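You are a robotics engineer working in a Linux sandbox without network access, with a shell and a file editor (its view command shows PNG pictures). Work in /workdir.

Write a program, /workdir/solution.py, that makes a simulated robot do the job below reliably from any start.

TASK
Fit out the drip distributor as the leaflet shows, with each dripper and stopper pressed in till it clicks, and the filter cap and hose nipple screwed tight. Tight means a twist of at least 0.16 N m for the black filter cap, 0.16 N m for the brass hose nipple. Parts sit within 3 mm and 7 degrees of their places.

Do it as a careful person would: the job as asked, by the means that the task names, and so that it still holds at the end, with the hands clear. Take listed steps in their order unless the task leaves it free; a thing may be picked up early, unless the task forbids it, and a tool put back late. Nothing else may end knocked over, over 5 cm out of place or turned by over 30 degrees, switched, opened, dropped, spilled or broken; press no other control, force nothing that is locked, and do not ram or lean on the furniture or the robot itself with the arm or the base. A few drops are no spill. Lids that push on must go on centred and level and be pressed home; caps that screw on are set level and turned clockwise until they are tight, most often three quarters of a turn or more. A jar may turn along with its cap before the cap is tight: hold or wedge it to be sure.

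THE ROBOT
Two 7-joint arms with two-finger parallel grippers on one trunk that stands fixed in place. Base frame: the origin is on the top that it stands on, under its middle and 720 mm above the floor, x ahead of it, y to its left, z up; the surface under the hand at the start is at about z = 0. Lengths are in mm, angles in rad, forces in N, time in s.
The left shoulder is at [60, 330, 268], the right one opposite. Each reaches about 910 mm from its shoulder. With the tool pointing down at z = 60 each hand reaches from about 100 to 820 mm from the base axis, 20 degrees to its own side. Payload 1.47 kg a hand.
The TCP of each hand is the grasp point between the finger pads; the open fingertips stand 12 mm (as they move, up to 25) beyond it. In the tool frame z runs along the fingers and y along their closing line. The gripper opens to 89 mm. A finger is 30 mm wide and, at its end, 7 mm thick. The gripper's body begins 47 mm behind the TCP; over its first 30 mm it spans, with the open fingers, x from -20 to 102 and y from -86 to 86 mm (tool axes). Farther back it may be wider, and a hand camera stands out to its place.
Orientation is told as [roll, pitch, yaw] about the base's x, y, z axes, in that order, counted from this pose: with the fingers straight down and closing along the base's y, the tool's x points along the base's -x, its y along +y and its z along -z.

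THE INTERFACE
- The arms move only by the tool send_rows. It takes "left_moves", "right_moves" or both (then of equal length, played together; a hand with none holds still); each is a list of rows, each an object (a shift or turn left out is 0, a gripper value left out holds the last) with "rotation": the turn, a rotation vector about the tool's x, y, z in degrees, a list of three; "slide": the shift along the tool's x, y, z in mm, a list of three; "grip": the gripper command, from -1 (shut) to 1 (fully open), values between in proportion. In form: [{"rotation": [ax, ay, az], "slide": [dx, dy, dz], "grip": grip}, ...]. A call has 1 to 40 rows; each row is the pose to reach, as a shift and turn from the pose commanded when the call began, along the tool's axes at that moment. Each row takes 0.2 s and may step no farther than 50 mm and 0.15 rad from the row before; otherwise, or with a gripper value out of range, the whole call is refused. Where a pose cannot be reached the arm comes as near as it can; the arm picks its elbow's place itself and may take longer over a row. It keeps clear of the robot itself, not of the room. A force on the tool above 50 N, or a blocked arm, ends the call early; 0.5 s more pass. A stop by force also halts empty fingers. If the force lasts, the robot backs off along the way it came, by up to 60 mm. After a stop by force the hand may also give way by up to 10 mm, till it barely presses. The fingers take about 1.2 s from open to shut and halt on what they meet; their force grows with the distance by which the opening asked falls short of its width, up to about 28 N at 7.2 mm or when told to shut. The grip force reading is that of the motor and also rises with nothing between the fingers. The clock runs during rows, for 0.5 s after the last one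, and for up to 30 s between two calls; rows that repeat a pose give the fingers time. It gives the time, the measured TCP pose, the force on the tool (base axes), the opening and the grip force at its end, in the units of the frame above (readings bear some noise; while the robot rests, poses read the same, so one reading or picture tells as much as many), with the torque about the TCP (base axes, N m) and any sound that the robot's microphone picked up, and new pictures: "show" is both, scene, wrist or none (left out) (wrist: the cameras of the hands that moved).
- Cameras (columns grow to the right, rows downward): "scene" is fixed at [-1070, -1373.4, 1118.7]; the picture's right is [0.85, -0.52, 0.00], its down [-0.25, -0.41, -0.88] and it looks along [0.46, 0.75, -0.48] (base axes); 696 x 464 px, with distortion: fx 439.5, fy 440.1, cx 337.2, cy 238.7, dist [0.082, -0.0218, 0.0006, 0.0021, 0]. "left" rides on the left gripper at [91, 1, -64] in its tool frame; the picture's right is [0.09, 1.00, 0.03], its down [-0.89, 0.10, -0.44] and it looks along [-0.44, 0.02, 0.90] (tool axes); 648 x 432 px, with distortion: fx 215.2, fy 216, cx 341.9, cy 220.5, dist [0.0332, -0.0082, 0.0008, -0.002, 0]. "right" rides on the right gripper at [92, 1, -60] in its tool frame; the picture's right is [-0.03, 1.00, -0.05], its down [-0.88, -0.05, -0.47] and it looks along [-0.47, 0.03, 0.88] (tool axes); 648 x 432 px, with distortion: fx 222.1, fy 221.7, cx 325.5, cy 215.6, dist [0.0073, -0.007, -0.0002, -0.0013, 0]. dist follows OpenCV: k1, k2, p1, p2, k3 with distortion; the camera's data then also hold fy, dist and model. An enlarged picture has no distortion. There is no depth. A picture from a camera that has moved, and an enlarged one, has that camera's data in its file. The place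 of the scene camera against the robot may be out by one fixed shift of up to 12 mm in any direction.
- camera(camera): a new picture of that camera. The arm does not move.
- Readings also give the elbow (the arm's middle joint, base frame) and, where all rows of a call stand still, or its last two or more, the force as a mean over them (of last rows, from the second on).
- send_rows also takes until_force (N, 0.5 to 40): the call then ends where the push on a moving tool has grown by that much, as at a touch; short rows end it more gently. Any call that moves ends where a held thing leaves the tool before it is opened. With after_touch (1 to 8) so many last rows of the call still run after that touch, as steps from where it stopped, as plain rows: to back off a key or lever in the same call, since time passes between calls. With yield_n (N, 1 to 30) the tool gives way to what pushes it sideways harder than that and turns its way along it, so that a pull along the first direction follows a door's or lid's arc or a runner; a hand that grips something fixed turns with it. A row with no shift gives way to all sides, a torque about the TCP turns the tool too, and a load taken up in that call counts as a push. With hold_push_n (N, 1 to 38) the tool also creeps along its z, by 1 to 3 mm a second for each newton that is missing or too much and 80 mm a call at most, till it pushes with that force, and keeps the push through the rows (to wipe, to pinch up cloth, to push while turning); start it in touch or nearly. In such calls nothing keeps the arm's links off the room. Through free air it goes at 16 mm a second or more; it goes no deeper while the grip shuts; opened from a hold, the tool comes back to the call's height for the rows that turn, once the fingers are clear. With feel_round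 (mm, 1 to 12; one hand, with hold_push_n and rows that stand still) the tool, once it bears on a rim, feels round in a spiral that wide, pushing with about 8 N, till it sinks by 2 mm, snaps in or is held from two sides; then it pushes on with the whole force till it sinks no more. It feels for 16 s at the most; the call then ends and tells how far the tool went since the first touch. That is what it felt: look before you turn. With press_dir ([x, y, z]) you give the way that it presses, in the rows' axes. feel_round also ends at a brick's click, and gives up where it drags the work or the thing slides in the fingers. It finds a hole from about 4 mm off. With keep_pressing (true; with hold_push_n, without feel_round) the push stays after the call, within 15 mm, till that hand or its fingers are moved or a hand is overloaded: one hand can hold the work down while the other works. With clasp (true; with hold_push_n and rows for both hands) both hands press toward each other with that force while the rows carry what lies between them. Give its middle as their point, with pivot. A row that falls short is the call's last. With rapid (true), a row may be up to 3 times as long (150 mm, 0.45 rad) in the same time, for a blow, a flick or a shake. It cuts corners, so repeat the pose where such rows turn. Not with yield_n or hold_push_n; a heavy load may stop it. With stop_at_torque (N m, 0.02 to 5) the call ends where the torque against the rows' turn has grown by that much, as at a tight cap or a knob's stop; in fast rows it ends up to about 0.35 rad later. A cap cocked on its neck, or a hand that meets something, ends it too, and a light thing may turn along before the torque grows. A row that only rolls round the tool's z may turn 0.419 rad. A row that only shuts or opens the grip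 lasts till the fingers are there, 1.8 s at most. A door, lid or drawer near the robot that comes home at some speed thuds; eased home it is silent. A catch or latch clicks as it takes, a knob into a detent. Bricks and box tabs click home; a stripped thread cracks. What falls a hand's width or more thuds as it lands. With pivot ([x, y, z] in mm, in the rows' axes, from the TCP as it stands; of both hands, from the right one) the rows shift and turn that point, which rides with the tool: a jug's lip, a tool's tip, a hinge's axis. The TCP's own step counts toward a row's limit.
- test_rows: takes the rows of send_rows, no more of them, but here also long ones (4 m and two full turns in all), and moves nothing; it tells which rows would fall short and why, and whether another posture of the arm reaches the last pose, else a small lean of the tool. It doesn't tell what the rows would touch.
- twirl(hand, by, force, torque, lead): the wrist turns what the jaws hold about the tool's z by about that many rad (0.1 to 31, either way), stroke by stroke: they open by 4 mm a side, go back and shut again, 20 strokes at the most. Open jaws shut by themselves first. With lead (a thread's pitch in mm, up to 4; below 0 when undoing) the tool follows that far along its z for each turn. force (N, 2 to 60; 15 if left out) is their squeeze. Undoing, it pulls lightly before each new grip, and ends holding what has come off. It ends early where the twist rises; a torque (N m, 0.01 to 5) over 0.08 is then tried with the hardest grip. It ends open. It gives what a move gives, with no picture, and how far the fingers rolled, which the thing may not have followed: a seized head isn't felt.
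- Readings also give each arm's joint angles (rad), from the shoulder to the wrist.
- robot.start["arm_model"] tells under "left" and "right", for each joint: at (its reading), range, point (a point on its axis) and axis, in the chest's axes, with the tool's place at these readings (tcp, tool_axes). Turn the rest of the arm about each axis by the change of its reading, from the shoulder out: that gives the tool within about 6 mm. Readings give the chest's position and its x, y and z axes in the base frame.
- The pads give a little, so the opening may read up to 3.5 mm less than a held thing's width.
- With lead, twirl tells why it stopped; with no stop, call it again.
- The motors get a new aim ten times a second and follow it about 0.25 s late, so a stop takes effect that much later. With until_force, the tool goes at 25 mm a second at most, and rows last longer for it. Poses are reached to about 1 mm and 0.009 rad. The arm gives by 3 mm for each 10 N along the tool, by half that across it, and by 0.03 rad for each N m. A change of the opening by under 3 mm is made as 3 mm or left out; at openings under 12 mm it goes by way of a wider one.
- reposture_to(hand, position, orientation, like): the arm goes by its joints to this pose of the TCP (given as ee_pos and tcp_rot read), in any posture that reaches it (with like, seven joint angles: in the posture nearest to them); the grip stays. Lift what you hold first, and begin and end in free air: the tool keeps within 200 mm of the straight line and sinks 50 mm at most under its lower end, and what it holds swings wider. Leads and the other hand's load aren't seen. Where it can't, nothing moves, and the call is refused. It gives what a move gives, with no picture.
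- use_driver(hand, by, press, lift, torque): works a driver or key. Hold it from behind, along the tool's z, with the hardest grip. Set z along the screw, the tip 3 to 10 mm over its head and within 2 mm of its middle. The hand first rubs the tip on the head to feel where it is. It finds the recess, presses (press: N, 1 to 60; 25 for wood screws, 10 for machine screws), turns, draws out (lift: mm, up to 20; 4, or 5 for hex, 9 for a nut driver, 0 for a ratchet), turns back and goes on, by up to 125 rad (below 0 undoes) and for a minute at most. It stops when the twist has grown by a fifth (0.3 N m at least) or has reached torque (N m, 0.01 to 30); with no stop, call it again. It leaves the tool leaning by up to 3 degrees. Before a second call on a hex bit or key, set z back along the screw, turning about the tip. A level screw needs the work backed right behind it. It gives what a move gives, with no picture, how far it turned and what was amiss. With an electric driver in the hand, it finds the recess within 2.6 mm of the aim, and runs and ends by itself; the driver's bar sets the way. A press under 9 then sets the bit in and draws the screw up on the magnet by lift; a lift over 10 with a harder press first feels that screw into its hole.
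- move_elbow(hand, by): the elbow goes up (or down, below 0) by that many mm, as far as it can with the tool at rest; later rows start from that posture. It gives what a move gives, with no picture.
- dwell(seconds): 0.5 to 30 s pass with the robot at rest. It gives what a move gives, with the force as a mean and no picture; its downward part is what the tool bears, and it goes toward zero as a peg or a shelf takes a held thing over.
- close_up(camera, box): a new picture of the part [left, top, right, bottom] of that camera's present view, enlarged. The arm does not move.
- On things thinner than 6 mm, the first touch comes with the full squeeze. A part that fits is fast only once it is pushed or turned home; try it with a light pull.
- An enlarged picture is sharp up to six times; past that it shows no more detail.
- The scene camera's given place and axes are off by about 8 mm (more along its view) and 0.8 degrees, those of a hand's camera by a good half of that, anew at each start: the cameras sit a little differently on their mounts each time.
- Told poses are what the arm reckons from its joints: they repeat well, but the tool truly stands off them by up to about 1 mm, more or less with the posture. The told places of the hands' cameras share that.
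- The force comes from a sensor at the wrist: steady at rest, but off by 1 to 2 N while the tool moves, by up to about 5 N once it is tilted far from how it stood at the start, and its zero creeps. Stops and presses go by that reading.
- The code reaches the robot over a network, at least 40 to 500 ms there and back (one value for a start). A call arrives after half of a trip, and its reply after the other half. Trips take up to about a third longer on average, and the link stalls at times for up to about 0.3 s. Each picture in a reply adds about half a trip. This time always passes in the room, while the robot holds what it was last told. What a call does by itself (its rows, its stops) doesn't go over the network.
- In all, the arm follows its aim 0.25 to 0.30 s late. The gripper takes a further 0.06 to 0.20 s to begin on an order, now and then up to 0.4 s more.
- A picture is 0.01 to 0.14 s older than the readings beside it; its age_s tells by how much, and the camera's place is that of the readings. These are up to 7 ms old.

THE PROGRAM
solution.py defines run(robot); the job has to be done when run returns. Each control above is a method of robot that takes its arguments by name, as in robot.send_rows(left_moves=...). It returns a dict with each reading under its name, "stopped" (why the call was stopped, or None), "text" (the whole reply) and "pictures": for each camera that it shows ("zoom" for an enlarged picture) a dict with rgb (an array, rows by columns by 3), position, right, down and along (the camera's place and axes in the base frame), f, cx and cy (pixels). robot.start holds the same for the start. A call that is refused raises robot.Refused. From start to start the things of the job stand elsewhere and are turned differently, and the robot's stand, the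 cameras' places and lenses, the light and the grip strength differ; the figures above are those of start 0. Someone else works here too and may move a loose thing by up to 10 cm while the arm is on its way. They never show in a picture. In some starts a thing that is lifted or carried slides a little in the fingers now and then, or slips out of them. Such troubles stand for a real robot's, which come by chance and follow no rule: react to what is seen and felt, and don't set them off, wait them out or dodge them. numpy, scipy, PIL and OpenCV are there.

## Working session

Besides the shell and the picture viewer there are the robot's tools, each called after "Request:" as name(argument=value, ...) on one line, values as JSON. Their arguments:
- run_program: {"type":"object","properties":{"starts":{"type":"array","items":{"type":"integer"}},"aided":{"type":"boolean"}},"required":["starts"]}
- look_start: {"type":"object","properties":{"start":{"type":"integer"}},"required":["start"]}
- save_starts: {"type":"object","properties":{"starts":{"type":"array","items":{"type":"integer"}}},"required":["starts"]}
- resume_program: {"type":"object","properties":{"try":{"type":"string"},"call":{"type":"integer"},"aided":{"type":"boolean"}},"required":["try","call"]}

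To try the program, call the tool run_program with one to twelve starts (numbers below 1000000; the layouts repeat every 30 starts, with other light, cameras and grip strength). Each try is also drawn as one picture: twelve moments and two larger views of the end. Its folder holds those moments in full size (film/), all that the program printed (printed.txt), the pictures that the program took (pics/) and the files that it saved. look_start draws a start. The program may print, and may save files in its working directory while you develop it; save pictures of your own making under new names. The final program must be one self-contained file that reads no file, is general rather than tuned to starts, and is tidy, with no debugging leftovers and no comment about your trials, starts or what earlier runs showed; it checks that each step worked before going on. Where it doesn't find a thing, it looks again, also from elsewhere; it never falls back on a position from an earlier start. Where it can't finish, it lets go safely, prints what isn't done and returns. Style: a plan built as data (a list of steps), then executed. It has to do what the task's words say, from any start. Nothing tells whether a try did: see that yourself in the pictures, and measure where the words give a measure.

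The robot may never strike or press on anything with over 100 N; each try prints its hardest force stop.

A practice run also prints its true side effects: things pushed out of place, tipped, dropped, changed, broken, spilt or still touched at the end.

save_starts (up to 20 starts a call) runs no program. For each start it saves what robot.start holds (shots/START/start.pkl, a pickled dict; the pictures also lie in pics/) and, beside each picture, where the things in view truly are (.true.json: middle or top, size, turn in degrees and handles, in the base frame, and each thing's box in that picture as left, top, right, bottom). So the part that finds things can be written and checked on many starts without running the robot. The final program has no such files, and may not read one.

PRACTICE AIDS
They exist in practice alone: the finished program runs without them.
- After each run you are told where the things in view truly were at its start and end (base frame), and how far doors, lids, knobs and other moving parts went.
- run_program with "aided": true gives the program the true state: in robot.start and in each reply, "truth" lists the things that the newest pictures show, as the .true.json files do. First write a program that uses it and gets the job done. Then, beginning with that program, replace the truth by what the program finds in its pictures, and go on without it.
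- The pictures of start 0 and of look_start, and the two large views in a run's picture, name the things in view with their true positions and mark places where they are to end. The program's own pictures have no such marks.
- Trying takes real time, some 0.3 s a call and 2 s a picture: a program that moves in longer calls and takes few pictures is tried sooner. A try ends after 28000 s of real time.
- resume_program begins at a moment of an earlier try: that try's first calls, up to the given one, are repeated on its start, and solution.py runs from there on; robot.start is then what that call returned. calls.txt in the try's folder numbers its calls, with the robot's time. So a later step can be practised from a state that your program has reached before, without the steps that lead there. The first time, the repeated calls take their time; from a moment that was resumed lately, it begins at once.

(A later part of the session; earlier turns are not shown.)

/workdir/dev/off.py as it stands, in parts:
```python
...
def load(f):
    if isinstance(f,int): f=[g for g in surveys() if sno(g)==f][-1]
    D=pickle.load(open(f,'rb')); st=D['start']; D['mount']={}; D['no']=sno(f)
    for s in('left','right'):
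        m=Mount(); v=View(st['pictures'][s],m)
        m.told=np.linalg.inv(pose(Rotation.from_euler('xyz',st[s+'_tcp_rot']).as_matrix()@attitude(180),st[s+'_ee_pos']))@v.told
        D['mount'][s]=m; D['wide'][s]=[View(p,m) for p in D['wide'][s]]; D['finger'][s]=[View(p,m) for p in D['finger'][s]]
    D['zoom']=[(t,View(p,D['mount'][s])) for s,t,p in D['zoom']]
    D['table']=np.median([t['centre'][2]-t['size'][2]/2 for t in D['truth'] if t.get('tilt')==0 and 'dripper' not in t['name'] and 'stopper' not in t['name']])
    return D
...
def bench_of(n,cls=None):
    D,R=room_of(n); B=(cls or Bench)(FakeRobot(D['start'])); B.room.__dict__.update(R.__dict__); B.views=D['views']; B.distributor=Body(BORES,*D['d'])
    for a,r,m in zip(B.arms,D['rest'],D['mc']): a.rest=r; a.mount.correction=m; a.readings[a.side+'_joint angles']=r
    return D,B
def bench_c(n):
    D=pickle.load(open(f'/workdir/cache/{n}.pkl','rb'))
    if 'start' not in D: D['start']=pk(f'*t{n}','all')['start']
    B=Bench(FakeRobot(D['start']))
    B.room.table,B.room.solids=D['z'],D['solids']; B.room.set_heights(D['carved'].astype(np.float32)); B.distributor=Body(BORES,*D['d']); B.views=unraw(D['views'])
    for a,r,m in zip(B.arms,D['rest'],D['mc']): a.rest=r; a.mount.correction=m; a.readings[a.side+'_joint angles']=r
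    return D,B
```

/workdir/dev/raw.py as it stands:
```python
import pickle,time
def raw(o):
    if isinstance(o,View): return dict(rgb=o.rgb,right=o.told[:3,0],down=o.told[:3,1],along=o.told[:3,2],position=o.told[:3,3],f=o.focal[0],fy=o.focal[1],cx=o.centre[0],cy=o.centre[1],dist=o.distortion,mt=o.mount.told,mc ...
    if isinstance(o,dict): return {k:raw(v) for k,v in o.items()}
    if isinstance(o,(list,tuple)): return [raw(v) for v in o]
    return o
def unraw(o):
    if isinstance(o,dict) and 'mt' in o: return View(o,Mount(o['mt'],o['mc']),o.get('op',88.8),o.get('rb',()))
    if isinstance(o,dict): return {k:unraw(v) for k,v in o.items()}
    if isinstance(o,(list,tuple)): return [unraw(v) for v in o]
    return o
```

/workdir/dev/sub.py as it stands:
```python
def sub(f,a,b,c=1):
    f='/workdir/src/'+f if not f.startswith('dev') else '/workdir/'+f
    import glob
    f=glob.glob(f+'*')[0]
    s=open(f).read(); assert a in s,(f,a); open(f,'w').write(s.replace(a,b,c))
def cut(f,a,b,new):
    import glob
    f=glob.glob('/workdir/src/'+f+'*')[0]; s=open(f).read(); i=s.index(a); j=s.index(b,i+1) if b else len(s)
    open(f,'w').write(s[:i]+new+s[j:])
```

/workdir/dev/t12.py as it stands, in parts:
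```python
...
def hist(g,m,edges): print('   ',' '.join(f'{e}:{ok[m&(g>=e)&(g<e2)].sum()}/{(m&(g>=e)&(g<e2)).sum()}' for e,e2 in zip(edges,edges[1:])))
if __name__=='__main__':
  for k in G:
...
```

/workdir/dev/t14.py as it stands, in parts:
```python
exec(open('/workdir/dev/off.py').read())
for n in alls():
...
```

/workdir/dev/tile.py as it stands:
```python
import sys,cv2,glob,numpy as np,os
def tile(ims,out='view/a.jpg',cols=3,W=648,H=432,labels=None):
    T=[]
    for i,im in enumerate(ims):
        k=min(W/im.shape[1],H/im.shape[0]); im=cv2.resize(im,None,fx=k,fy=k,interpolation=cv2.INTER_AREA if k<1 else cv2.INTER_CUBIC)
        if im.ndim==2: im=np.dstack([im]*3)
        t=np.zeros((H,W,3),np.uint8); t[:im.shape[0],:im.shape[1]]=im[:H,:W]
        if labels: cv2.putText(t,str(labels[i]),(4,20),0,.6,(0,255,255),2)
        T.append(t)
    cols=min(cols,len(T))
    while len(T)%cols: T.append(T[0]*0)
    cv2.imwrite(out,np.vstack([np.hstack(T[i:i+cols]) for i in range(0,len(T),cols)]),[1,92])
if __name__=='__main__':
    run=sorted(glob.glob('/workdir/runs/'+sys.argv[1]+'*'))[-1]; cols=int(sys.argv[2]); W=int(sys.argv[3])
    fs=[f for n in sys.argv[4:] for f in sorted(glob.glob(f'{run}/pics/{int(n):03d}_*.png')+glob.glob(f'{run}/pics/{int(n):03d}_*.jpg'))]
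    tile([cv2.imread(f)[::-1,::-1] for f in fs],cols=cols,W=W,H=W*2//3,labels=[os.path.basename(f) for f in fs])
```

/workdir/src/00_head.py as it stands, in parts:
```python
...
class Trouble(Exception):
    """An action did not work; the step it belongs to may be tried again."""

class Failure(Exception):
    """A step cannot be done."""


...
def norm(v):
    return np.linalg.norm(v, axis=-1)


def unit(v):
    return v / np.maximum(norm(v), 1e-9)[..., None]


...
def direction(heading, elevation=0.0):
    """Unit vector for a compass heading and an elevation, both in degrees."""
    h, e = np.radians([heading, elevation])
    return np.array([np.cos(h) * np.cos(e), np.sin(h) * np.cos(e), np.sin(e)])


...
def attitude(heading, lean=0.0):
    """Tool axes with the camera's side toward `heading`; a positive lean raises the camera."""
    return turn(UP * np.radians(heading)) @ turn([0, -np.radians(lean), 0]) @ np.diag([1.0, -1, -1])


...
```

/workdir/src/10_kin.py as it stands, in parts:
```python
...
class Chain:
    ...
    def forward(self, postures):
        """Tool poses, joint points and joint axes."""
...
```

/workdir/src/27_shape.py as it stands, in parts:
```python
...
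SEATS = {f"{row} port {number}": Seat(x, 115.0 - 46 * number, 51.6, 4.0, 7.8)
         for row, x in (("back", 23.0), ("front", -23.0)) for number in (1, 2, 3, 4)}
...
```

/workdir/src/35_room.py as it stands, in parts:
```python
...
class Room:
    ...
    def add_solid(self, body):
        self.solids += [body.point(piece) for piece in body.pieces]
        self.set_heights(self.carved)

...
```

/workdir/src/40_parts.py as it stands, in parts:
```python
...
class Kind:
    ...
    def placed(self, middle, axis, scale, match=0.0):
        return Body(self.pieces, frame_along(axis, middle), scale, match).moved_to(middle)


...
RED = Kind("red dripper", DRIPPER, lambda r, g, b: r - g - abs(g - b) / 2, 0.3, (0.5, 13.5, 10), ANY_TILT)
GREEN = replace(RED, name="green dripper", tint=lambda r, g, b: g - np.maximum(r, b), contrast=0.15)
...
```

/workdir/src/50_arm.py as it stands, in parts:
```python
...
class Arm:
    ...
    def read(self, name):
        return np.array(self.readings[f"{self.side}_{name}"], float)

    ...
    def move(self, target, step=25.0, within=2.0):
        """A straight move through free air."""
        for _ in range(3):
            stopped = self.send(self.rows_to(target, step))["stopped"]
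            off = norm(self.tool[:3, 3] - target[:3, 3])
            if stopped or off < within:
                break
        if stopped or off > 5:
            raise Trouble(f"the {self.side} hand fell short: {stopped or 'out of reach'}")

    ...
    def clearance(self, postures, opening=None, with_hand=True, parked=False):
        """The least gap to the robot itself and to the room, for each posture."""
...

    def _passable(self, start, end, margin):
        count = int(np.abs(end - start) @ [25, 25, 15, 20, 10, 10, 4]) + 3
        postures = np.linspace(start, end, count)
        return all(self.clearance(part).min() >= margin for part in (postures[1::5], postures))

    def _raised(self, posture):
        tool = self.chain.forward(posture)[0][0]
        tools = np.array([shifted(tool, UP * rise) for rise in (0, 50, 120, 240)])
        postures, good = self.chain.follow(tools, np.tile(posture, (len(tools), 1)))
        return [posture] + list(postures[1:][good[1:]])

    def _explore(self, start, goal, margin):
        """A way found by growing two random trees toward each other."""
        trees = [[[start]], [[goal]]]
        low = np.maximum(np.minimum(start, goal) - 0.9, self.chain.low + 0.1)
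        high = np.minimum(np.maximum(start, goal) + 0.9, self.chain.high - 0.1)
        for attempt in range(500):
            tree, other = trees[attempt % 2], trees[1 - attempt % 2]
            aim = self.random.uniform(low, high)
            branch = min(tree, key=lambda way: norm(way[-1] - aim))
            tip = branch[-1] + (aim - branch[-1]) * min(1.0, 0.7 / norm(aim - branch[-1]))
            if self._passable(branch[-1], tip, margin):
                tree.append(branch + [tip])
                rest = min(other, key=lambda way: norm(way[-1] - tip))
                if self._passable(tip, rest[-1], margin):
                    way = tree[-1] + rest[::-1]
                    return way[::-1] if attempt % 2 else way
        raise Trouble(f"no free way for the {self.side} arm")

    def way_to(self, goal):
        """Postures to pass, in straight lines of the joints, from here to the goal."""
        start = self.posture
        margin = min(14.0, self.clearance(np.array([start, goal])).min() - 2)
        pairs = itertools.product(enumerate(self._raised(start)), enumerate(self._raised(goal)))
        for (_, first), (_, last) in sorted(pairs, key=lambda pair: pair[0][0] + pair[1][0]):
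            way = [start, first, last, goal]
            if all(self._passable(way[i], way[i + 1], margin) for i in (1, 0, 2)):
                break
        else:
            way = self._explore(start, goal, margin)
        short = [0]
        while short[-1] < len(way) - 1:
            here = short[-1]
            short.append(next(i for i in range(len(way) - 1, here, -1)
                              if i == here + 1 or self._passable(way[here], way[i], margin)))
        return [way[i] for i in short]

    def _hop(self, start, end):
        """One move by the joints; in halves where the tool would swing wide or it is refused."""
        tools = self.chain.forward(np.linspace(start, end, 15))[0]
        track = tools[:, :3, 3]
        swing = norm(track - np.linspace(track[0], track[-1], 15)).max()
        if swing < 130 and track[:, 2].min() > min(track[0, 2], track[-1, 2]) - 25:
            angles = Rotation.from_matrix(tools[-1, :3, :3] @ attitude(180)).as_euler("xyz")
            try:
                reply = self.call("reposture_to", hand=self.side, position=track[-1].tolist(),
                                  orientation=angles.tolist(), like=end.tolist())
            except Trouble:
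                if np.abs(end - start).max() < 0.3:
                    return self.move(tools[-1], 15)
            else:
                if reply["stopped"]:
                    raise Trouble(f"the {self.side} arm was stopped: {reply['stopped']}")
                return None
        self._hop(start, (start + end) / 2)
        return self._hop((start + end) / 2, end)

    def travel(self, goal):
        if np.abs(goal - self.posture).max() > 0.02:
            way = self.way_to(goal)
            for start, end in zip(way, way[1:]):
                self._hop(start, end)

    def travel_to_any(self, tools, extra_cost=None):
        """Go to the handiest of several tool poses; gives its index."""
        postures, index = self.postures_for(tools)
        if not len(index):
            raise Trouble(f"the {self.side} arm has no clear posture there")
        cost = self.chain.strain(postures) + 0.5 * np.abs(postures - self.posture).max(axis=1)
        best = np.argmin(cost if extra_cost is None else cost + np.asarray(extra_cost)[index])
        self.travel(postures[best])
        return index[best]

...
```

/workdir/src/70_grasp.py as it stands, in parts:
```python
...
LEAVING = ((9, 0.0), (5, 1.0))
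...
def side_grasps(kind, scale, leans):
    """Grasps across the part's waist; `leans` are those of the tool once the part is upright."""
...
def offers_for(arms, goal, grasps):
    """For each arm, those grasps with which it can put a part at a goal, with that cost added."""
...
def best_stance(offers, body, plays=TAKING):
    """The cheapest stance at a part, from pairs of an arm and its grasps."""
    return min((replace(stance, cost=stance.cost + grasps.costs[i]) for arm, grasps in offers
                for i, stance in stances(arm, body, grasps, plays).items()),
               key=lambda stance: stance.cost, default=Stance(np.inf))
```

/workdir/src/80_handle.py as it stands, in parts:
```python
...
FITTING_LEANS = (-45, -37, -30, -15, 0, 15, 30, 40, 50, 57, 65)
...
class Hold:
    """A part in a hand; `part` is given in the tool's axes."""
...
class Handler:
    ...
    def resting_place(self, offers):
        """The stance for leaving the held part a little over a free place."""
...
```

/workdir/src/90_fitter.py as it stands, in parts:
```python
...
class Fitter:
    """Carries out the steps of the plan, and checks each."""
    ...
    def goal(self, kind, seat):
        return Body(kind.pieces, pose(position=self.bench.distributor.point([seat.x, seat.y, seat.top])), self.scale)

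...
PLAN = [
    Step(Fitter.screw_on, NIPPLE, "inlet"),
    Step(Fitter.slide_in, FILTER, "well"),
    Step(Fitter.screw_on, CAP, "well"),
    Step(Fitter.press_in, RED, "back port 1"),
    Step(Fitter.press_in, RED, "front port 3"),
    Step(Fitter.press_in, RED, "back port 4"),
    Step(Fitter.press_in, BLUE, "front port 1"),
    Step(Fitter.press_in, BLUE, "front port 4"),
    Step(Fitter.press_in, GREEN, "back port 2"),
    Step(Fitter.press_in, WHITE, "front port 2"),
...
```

```bash
cd /workdir; python - <<'E'
exec(open('dev/sub.py').read())
cut('50','    def _passable(self','    def _raised','''    def _passable(self, start, end, margin):
        count = int(np.abs(end - start) @ [25, 25, 15, 20, 10, 10, 4]) + 3
        postures = np.linspace(start, end, count)
        return all(self.clearance(part).min() >= margin for part in (postures[1::5], postures))

    def _shortened(self, way, margin):
        kept = [0]
        while kept[-1] < len(way) - 1:
            here = kept[-1]
            kept.append(next(i for i in range(len(way) - 1, here, -1)
                             if i == here + 1 or self._passable(way[here], way[i], margin)))
        return [way[i] for i in kept]

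    def _way_out(self, posture):
        """Postures that lead from a tight place into the open, with ever more room."""
        way, gaps = [posture], [self.clearance(posture)[0]]
        while gaps[-1] < 60 and len(way) < 25:
            steps = way[-1] + 0.1 * unit(self.random.normal(size=(150, 7)))
            steps = np.clip(steps, self.chain.low + 0.1, self.chain.high - 0.1)
            room = self.clearance(steps)
            if room.max() < gaps[-1] + 0.2:
                break
            way.append(steps[room.argmax()])
            gaps.append(room.max())
        return way[:-1:3] + way[-1:]

''')
cut('50','    def way_to(self, goal):','    def _hop(','''    def _way(self, start, goal, margin):
        """Postures to pass, in straight lines of the joints, from a start to a goal."""
        margin = min(margin, self.clearance(np.array([start, goal])).min() - 2)
        pairs = itertools.product(enumerate(self._raised(start)), enumerate(self._raised(goal)))
        for (_, first), (_, last) in sorted(pairs, key=lambda pair: pair[0][0] + pair[1][0]):
            way = [start, first, last, goal]
            if all(self._passable(way[i], way[i + 1], margin) for i in (1, 0, 2)):
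                return self._shortened(way, margin)
        return self._shortened(self._explore(start, goal, margin), margin)

    def _wide_way(self, start, goal, margin):
        out, back = self._way_out(start), self._way_out(goal)[::-1]
        return out[:-1] + self._way(out[-1], back[0], margin) + back[1:]

''')
cut('50','    def travel(self, goal):','    def travel_to_any','''    def travel(self, goal):
        """Go to a posture; where the robot balks at the short way, by one that keeps farther off."""
        attempts = [(self._way, 14), (self._wide_way, 35), (self._wide_way, 20), (self._wide_way, 8)]
        while np.abs(goal - self.posture).max() > 0.02:
            planner, margin = attempts.pop(0)
            try:
                way = planner(self.posture, goal, margin)
                for start, end in zip(way, way[1:]):
                    self._hop(start, end)
                return
            except NoWay:
                if not attempts:
                    raise

''')
sub('50','raise Trouble(f"no free way','raise NoWay(f"no free way')
sub('50','''        if stopped or off > 5:
            raise Trouble(f"the {self.side} hand fell short: {stopped or 'out of reach'}")''','''        if stopped and "near the" not in stopped:
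            raise Trouble(f"the {self.side} hand was stopped: {stopped}")
        if stopped or off > 5:
            raise NoWay(f"the {self.side} hand fell short")''')
sub('00','''class Failure(''','''class NoWay(Trouble):
    """An arm does not get to where it should."""


class Failure(''')
E
cat > dev/t15.py <<'E'
exec(open('/workdir/dev/off.py').read())
def setp(a,q,w):
    t=a.chain.forward(q)[0][0]; a.readings.update({a.side+'_joint angles':q,a.side+'_ee_pos':t[:3,3],a.side+'_tcp_rot':Rotation.from_matrix(t[:3,:3]@attitude(180)).as_euler('xyz'),a.side+'_width':w})
def tryways(a,s,g):
    print(' ',s,g,a.clearance(np.array([s,g])))
    for pl,m in [(a._way, 14), (a._wide_way, 35), (a._wide_way, 20), (a._wide_way, 8)]:
        t=time.time()
        try: w=pl(s,g,m); print('  ',m,len(w),a.clearance(np.array(w)).round(),round(time.time()-t,1))
        except Trouble: print('  ',m,'none',round(time.time()-t,1))
if __name__=='__main__':
    D,B=bench_c(55); F=Fitter(B); H=F.handler; goal=F.goal(RED,SEATS['back port 4'])
    part=RED.placed(np.array([4.3,210.2,3.7]),direction(14),F.scale)
    offers=list(offers_for(B.arms,goal,side_grasps(RED,F.scale,FITTING_LEANS)))
    s=best_stance([(B.arms[0],side_grasps(RED,F.scale,(150,)))],part); a=s.arm; setp(a,s.posture,20)
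    held=replace(part,frame=np.linalg.inv(s.tool)@part.frame); H.hold=Hold(a,RED,held,s.width,0)
    r=H.resting_place(offers); print(s.cost,r.cost); tryways(a,s.posture,r.posture); tryways(a,s.posture,a.rest)
    D,B=bench_c(32); F=Fitter(B); goal=F.goal(GREEN,SEATS['back port 2']); a=B.arms[0]
    for st in PLAN[:8]: B.room.add_solid(F.goal(st.part,SEATS[st.seat]))
    for lean in (-30,-45):
        s=best_stance([(a,side_grasps(RED,F.scale,(lean,)))],goal,LEAVING); setp(a,a.rest,20); print(s.cost); tryways(a,np.array([0,0,0,2,0,1.2,0.]),s.posture)
E
python dev/t15.py
```

```text
5.182757054245819 7.556192027188379
  [ 2.32  0.71  0.32  2.3   2.73 -1.27  0.15] [-0.71  0.43  0.16  2.19  0.8   1.34 -2.65] [32.34 45.58]
   14 none 0.9
   35 none 0.9
   20 none 0.9
   8 none 1.0
  [ 2.32  0.71  0.32  2.3   2.73 -1.27  0.15] [-1.83 -0.42 -0.06  1.84 -0.03  1.73  0.03] [ 32.34 159.  ]
   14 4 [ 32. 172. 163. 159.] 0.5
   35 5 [ 32.  67. 172. 176. 159.] 1.2
   20 6 [ 32.  70. 171. 114. 172. 159.] 0.7
   8 5 [ 32.  66.  92. 160. 159.] 0.5
2.109048048629273
  [0.  0.  0.  2.  0.  1.2 0. ] [-0.08 -0.19 -0.01  2.54 -0.05  1.32 -0.06] [53.33 32.14]
   14 2 [53. 32.] 0.0
   35 4 [53. 91. 68. 32.] 0.0
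   20 4 [53. 93. 67. 32.] 0.0
   8 4 [53. 91. 69. 32.] 0.0
2.296491647885143
  [0.  0.  0.  2.  0.  1.2 0. ] [-0.03  0.06 -0.04  2.35 -0.05  1.52 -0.05] [53.33 32.25]
   14 2 [53. 32.] 0.0
   35 4 [53. 90. 62. 32.] 0.0
   20 4 [53. 89. 65. 32.] 0.0
   8 4 [53. 95. 64. 32.] 0.0
```

```bash
cd /workdir; python - <<'E'
exec(open('dev/sub.py').read())
cut('50','        trees = [[[start]], [[goal]]]','            if self._passable(branch[-1], tip','''        trees = [[[end] + [above] * (above is not end) for above in self._raised(end)
                  if above is end or self._passable(end, above, margin)] for end in (start, goal)]
        low = np.maximum(np.minimum(start, goal) - 0.9, self.chain.low + 0.1)
        high = np.minimum(np.maximum(start, goal) + 0.9, self.chain.high - 0.1)
        for attempt in range(1000):
            tree, other = trees[attempt % 2], trees[1 - attempt % 2]
            aim = self.random.uniform(low, high)
            if attempt % 6 < 4:  # mostly aim at postures that carry the wrist high
                aim[1:4] = self.random.uniform([-0.6, -0.2, 1.3], [0.2, 0.2, 2.0])
            branch = min(tree, key=lambda way: norm(way[-1] - aim))
            stride = self.random.uniform(0.4, 2.0)
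            tip = branch[-1] + (aim - branch[-1]) * min(1.0, stride / norm(aim - branch[-1]))
''')
E
python dev/t15.py | head -11
```

```text
5.182757054245819 7.556192027188379
  [ 2.32  0.71  0.32  2.3   2.73 -1.27  0.15] [-0.71  0.43  0.16  2.19  0.8   1.34 -2.65] [32.34 45.58]
   14 7 [ 32. 138. 166.  43. 100. 156.  46.] 1.3
   35 8 [ 32.  67. 169.  85. 110. 160.  67.  46.] 0.7
   20 none 2.5
   8 7 [ 32.  71. 169.  31. 160.  68.  46.] 0.6
  [ 2.32  0.71  0.32  2.3   2.73 -1.27  0.15] [-1.83 -0.42 -0.06  1.84 -0.03  1.73  0.03] [ 32.34 159.  ]
   14 6 [ 32. 112.  72.  69. 171. 159.] 2.0
   35 4 [ 32.  67.  45. 159.] 2.1
   20 5 [ 32.  68. 115.  44. 159.] 0.3
   8 6 [ 32.  64. 166. 174. 170. 159.] 0.3
```

```bash
cd /workdir; cat > dev/t16.py <<'E'
__name__='x'; exec(open('/workdir/dev/t15.py').read())
D,B=bench_c(55); a=B.arms[0]; s=np.array([ 2.32,0.71,0.32,2.3,2.73,-1.27,0.15]); setp(a,s,20); ok=0; t=time.time()
for i in range(12):
    try: a._explore(s,[np.array([-0.71,0.43,0.16,2.19,0.8,1.34,-2.65]),a.rest][i%2],20); ok+=1
    except Trouble: pass
print(ok,time.time()-t)
E
python dev/t16.py; sed -i 's/uniform(\[-0.6, -0.2, 1.3\], \[0.2, 0.2, 2.0\])/uniform([-1.1, -0.2, 1.2], [0.0, 0.2, 2.4])/' src/50_arm.py; python dev/t16.py
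```

```text
10 16.61801314353943
12 6.122481346130371
```

```bash
cd /workdir; awk '$2>430 && $2<462' runs/027_start30/calls.txt; cat src/00_head.py > solution.py; cat >> solution.py <<'E'
def run(robot):
    L=[robot.start]; S='right'
    def go(rows,**k): L.append(robot.send_rows(**{S+'_moves':rows},**k)); return L[-1]
    def show(t,r):
        c=[(np.round(t['centre'],1).tolist(),t.get('tilt'),t.get('yaw',t.get('turn'))) for t in r.get('truth',[]) if 'filter cap' in t['name']]
        print(t,r.get('clock'),r[S+'_ee_pos'],round(r[S+'_tcp_rot'][2],2),r[S+'_width'],r[S+'_contact_force'],r[S+'_torque'],(r['stopped'] or '')[:70],c if t=='o' else '')
    g=2*(44+9)/88.8-1; n=0
    for i in range(13):
        go([{'grip':-1}])
        r=go([{'rotation':[0,0,a],'slide':[0,0,3.3*a/360]} for a in range(8,121,8)],stop_at_torque=.3); show('t',r)
        go([{'grip':g}])
        y0=robot.start[S+'_tcp_rot'][2]; d=np.degrees((L[-1][S+'_tcp_rot'][2]-y0+np.pi)%(2*np.pi)-np.pi)
        q=go([{'rotation':[0,0,d*k/6]} for k in range(1,7)],show='wrist')
        if i%3==0 or r['stopped']: show('o',q)
        n+=bool(r['stopped'])
        if n>2: break
E
```

```text
202 431.9 s reposture_to
203 433.5 s reposture_to
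204 435.1 s reposture_to
205 436.1 s send_rows
206 439.7 s send_rows
207 460.7 s twirl
```

Request:
resume_program(try="027_start30", call=206, aided=true)

```text
start 30: the program ran to its end; ended at 564 s after 52 calls; force stops 0; side effects: none; picture: runs/028_start30/film.png
truly, at the start (base frame, mm): red dripper middle [232.0, -726.0, 10.0], turned 132.0 degrees; green dripper middle [390.0, -518.0, 10.0], turned -103.0 degrees; white stopper middle [118.0, -653.0, 8.0], turned -164.0 degrees; red dripper middle [62.0, -598.0, 10.0], turned 45.0 degrees; blue dripper middle [406.0, -671.0, 10.0], turned -113.0 degrees; white stopper middle [463.0, -687.0, 8.0], turned -175.0 degrees; red dripper middle [192.0, -650.0, 12.0], turned -96.0 degrees; blue dripper middle [259.0, -545.0, 12.0], turned 175.0 degrees; black filter cap middle [164.0, -419.0, 20.0], turned 86.0 degrees; brass hose nipple middle [183.0, -299.0, 12.0], turned -159.0 degrees; steel hoop middle [417.0, 14.0, 8.0], turned -38.0 degrees; pressing plate middle [245.0, -13.0, 48.0], turned -111.0 degrees; red yoke middle [303.0, 139.0, 8.0], turned 4.0 degrees; brass spreader middle [327.0, -708.0, 10.0], turned -65.0 degrees; drip distributor leaflet middle [524.0, -376.0, 127.0], turned -82.0 degrees; black piston nut middle [383.0, -864.0, 7.0], turned -109.0 degrees
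truly, at the end (base frame, mm): red dripper middle [232.0, -726.0, 10.0], turned 132.0 degrees; green dripper middle [390.0, -518.0, 10.0], turned -103.0 degrees; white stopper middle [118.0, -653.0, 8.0], turned -164.0 degrees; red dripper middle [62.0, -598.0, 10.0], turned 45.0 degrees; blue dripper middle [406.0, -671.0, 10.0], turned -113.0 degrees; white stopper middle [463.0, -687.0, 8.0], turned -175.0 degrees; red dripper middle [192.0, -650.0, 12.0], turned -96.0 degrees; blue dripper middle [259.0, -545.0, 12.0], turned 175.0 degrees; black filter cap middle [308.0, -275.0, 82.0], turned 130.0 degrees; brass hose nipple middle [253.0, -247.0, 60.0], turned -2.0 degrees; drip distributor leaflet middle [524.0, -376.0, 127.0], turned -82.0 degrees; pressing plate middle [245.0, -13.0, 48.0], turned -111.0 degrees; steel hoop middle [417.0, 14.0, 8.0], turned -38.0 degrees; red yoke middle [303.0, 139.0, 8.0], turned 4.0 degrees; brass spreader middle [327.0, -708.0, 10.0], turned -65.0 degrees
t 444.7 [-52.4, -640.1, 439.6] -0.88 0.0 [0.0, 0.4, -0.1] [-0.05, -0.01, 0.0]  
o 448.5 [-53.0, -640.1, 438.9] 1.22 52.8 [0.4, 0.4, -0.1] [-0.05, 0.04, 0.0]  [([308.0, -275.0, 82.0], 8, 130.0)]
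t 454.2 [-52.2, -640.3, 437.7] -0.87 0.0 [0.2, 0.3, 0.0] [-0.05, 0.02, 0.0]  
t 463.8 [-53.0, -640.3, 437.0] -0.88 0.0 [-0.1, 0.1, 0.1] [0.0, -0.03, 0.0]  
t 473.5 [-53.0, -640.1, 435.7] -0.88 0.0 [0.0, 0.1, 0.1] [-0.01, -0.02, 0.0]  
o 477.3 [-52.7, -640.3, 435.4] 1.23 53.3 [0.0, 0.2, -0.4] [-0.02, -0.01, 0.0]  [([308.0, -275.0, 82.0], 8, 130.0)]
t 483.0 [-52.9, -640.2, 434.7] -0.87 0.0 [-0.4, 0.5, 0.1] [-0.06, -0.07, 0.0]  
t 492.5 [-52.6, -640.4, 433.6] -0.88 0.0 [-0.1, 0.3, 0.0] [-0.03, -0.02, 0.0]  
t 502.2 [-52.4, -640.4, 432.1] -0.88 0.0 [0.0, 0.1, -0.1] [-0.01, -0.01, 0.0]  
o 506.0 [-53.3, -640.1, 431.7] 1.22 52.8 [0.0, 0.1, 0.4] [-0.02, -0.01, 0.0]  [([308.0, -275.0, 82.0], 8, 130.0)]
t 511.7 [-52.3, -640.1, 430.8] -0.88 0.0 [-0.5, 0.0, -0.1] [-0.01, -0.09, 0.0]  
t 521.3 [-52.6, -640.3, 430.2] -0.88 0.0 [0.0, -0.1, 0.2] [0.02, -0.01, -0.01]  
t 530.9 [-53.1, -640.1, 429.1] -0.88 0.0 [-0.2, 0.1, 0.2] [-0.02, -0.05, -0.01]  
o 534.7 [-52.3, -640.4, 428.6] 1.22 53.5 [-0.2, 0.5, 0.2] [-0.07, -0.04, 0.0]  [([308.0, -275.0, 82.0], 8, 130.0)]
t 540.5 [-52.7, -640.2, 427.9] -0.88 0.0 [-0.3, 0.1, -0.1] [-0.02, -0.06, 0.0]  
t 550.0 [-52.7, -640.0, 427.1] -0.88 0.0 [-0.3, 0.0, 0.2] [0.0, -0.06, 0.0]  
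t 559.6 [-52.9, -640.2, 425.7] -0.88 0.0 [-0.3, 0.1, 0.2] [-0.02, -0.05, -0.01]  
o 563.4 [-52.5, -640.5, 426.5] 1.23 53.5 [-0.3, 0.3, -0.1] [-0.04, -0.05, -0.01]  [([308.0, -275.0, 82.0], 8, 130.0)]
```

```bash
cd /workdir; sed -i "s/S='right'/S='left'/" solution.py
```

```text
(no output)
```

Request:
resume_program(try="027_start30", call=206, aided=true)

```text
start 30: the program ran to its end; ended at 547 s after 48 calls; force stops 0; side effects: none; picture: runs/029_start30/film.png
truly, at the start (base frame, mm): red dripper middle [232.0, -726.0, 10.0], turned 132.0 degrees; green dripper middle [390.0, -518.0, 10.0], turned -103.0 degrees; white stopper middle [118.0, -653.0, 8.0], turned -164.0 degrees; red dripper middle [62.0, -598.0, 10.0], turned 45.0 degrees; blue dripper middle [406.0, -671.0, 10.0], turned -113.0 degrees; white stopper middle [463.0, -687.0, 8.0], turned -175.0 degrees; red dripper middle [192.0, -650.0, 12.0], turned -96.0 degrees; blue dripper middle [259.0, -545.0, 12.0], turned 175.0 degrees; black filter cap middle [164.0, -419.0, 20.0], turned 86.0 degrees; brass hose nipple middle [183.0, -299.0, 12.0], turned -159.0 degrees; steel hoop middle [417.0, 14.0, 8.0], turned -38.0 degrees; pressing plate middle [245.0, -13.0, 48.0], turned -111.0 degrees; red yoke middle [303.0, 139.0, 8.0], turned 4.0 degrees; brass spreader middle [327.0, -708.0, 10.0], turned -65.0 degrees; drip distributor leaflet middle [524.0, -376.0, 127.0], turned -82.0 degrees; black piston nut middle [383.0, -864.0, 7.0], turned -109.0 degrees
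truly, at the end (base frame, mm): red dripper middle [232.0, -726.0, 10.0], turned 132.0 degrees; green dripper middle [390.0, -518.0, 10.0], turned -103.0 degrees; white stopper middle [118.0, -653.0, 8.0], turned -164.0 degrees; red dripper middle [62.0, -598.0, 10.0], turned 45.0 degrees; blue dripper middle [406.0, -671.0, 10.0], turned -113.0 degrees; white stopper middle [463.0, -687.0, 8.0], turned -175.0 degrees; red dripper middle [192.0, -650.0, 12.0], turned -96.0 degrees; blue dripper middle [259.0, -545.0, 12.0], turned 175.0 degrees; black filter cap middle [304.0, -276.0, 71.0], turned 56.0 degrees; brass hose nipple middle [253.0, -247.0, 60.0], turned -2.0 degrees; drip distributor leaflet middle [524.0, -376.0, 127.0], turned -82.0 degrees; pressing plate middle [245.0, -13.0, 48.0], turned -111.0 degrees; steel hoop middle [417.0, 14.0, 8.0], turned -38.0 degrees; red yoke middle [303.0, 139.0, 8.0], turned 4.0 degrees; brass spreader middle [327.0, -708.0, 10.0], turned -65.0 degrees
t 444.4 [303.8, -275.3, 95.4] 0.78 44.4 [2.5, -3.1, 1.5] [-0.09, -0.09, 0.02]  
o 448.2 [303.3, -274.8, 94.1] 2.88 53.5 [0.0, -0.3, 0.0] [0.03, 0.0, 0.03]  [([304.0, -276.0, 80.0], 0, -11.0)]
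t 454.0 [304.0, -275.3, 93.3] 0.78 43.9 [2.3, -2.4, 0.0] [-0.02, -0.15, 0.05]  
t 463.2 [304.1, -274.9, 92.6] 0.78 43.9 [1.7, -1.3, -0.1] [-0.03, -0.21, -0.01]  
t 472.5 [303.8, -275.3, 91.8] 0.78 43.9 [0.6, -4.0, 0.9] [0.11, 0.01, 0.05]  
o 476.4 [303.3, -274.8, 91.4] 2.87 53.3 [-0.1, -0.4, -0.2] [0.04, -0.02, 0.01]  [([304.0, -276.0, 77.0], 0, -12.0)]
t 482.5 [303.9, -275.3, 90.5] 0.78 43.9 [2.1, -6.6, -0.4] [0.22, 0.09, 0.06]  
t 492.1 [303.8, -275.2, 89.2] 0.79 43.9 [1.5, -4.9, -0.4] [-0.05, -0.25, 0.05]  
t 502.0 [304.0, -275.6, 87.8] 0.78 43.9 [0.3, -4.6, -0.1] [0.07, -0.02, 0.05]  
o 505.8 [303.1, -275.0, 87.8] 2.87 53.3 [-0.2, -0.2, -0.3] [0.02, -0.04, 0.02]  [([304.0, -276.0, 74.0], 0, -12.0)]
t 511.9 [303.7, -275.6, 87.2] 0.78 43.9 [-0.6, -3.8, 1.0] [0.03, -0.03, 0.04]  
t 521.4 [303.6, -275.5, 85.9] 0.78 43.9 [0.9, -5.6, -0.1] [0.1, 0.04, 0.05]  
t 530.1 [303.5, -275.4, 85.3] 1.88 43.9 [0.4, -1.4, 0.1] [0.02, 0.01, -0.28] stopped in row 8 (left hand): the torque grew by the amount asked; the 
o 533.3 [303.4, -275.4, 85.4] 2.88 52.8 [0.2, -0.3, -0.1] [0.03, 0.03, 0.03]  [([304.0, -276.0, 71.0], 0, 53.0)]
t 536.7 [304.0, -275.8, 85.6] 2.83 43.2 [0.7, -0.7, 0.0] [-0.04, -0.01, -0.25] stopped in row 2 (left hand): the torque grew by the amount asked; the 
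o 540.1 [303.9, -275.7, 85.4] 2.87 53.3 [0.0, -0.3, 0.1] [0.04, 0.0, 0.02]  [([304.0, -276.0, 71.0], 0, 56.0)]
t 543.5 [304.5, -275.8, 85.4] 2.78 43.2 [1.5, -2.0, -0.1] [0.15, -0.07, -0.25] stopped in row 3 (left hand): the torque grew by the amount asked; the 
o 547.1 [304.0, -276.2, 85.0] 2.87 53.3 [0.0, -0.5, -0.2] [0.05, 0.01, 0.02]  [([304.0, -276.0, 71.0], 0, 56.0)]
```

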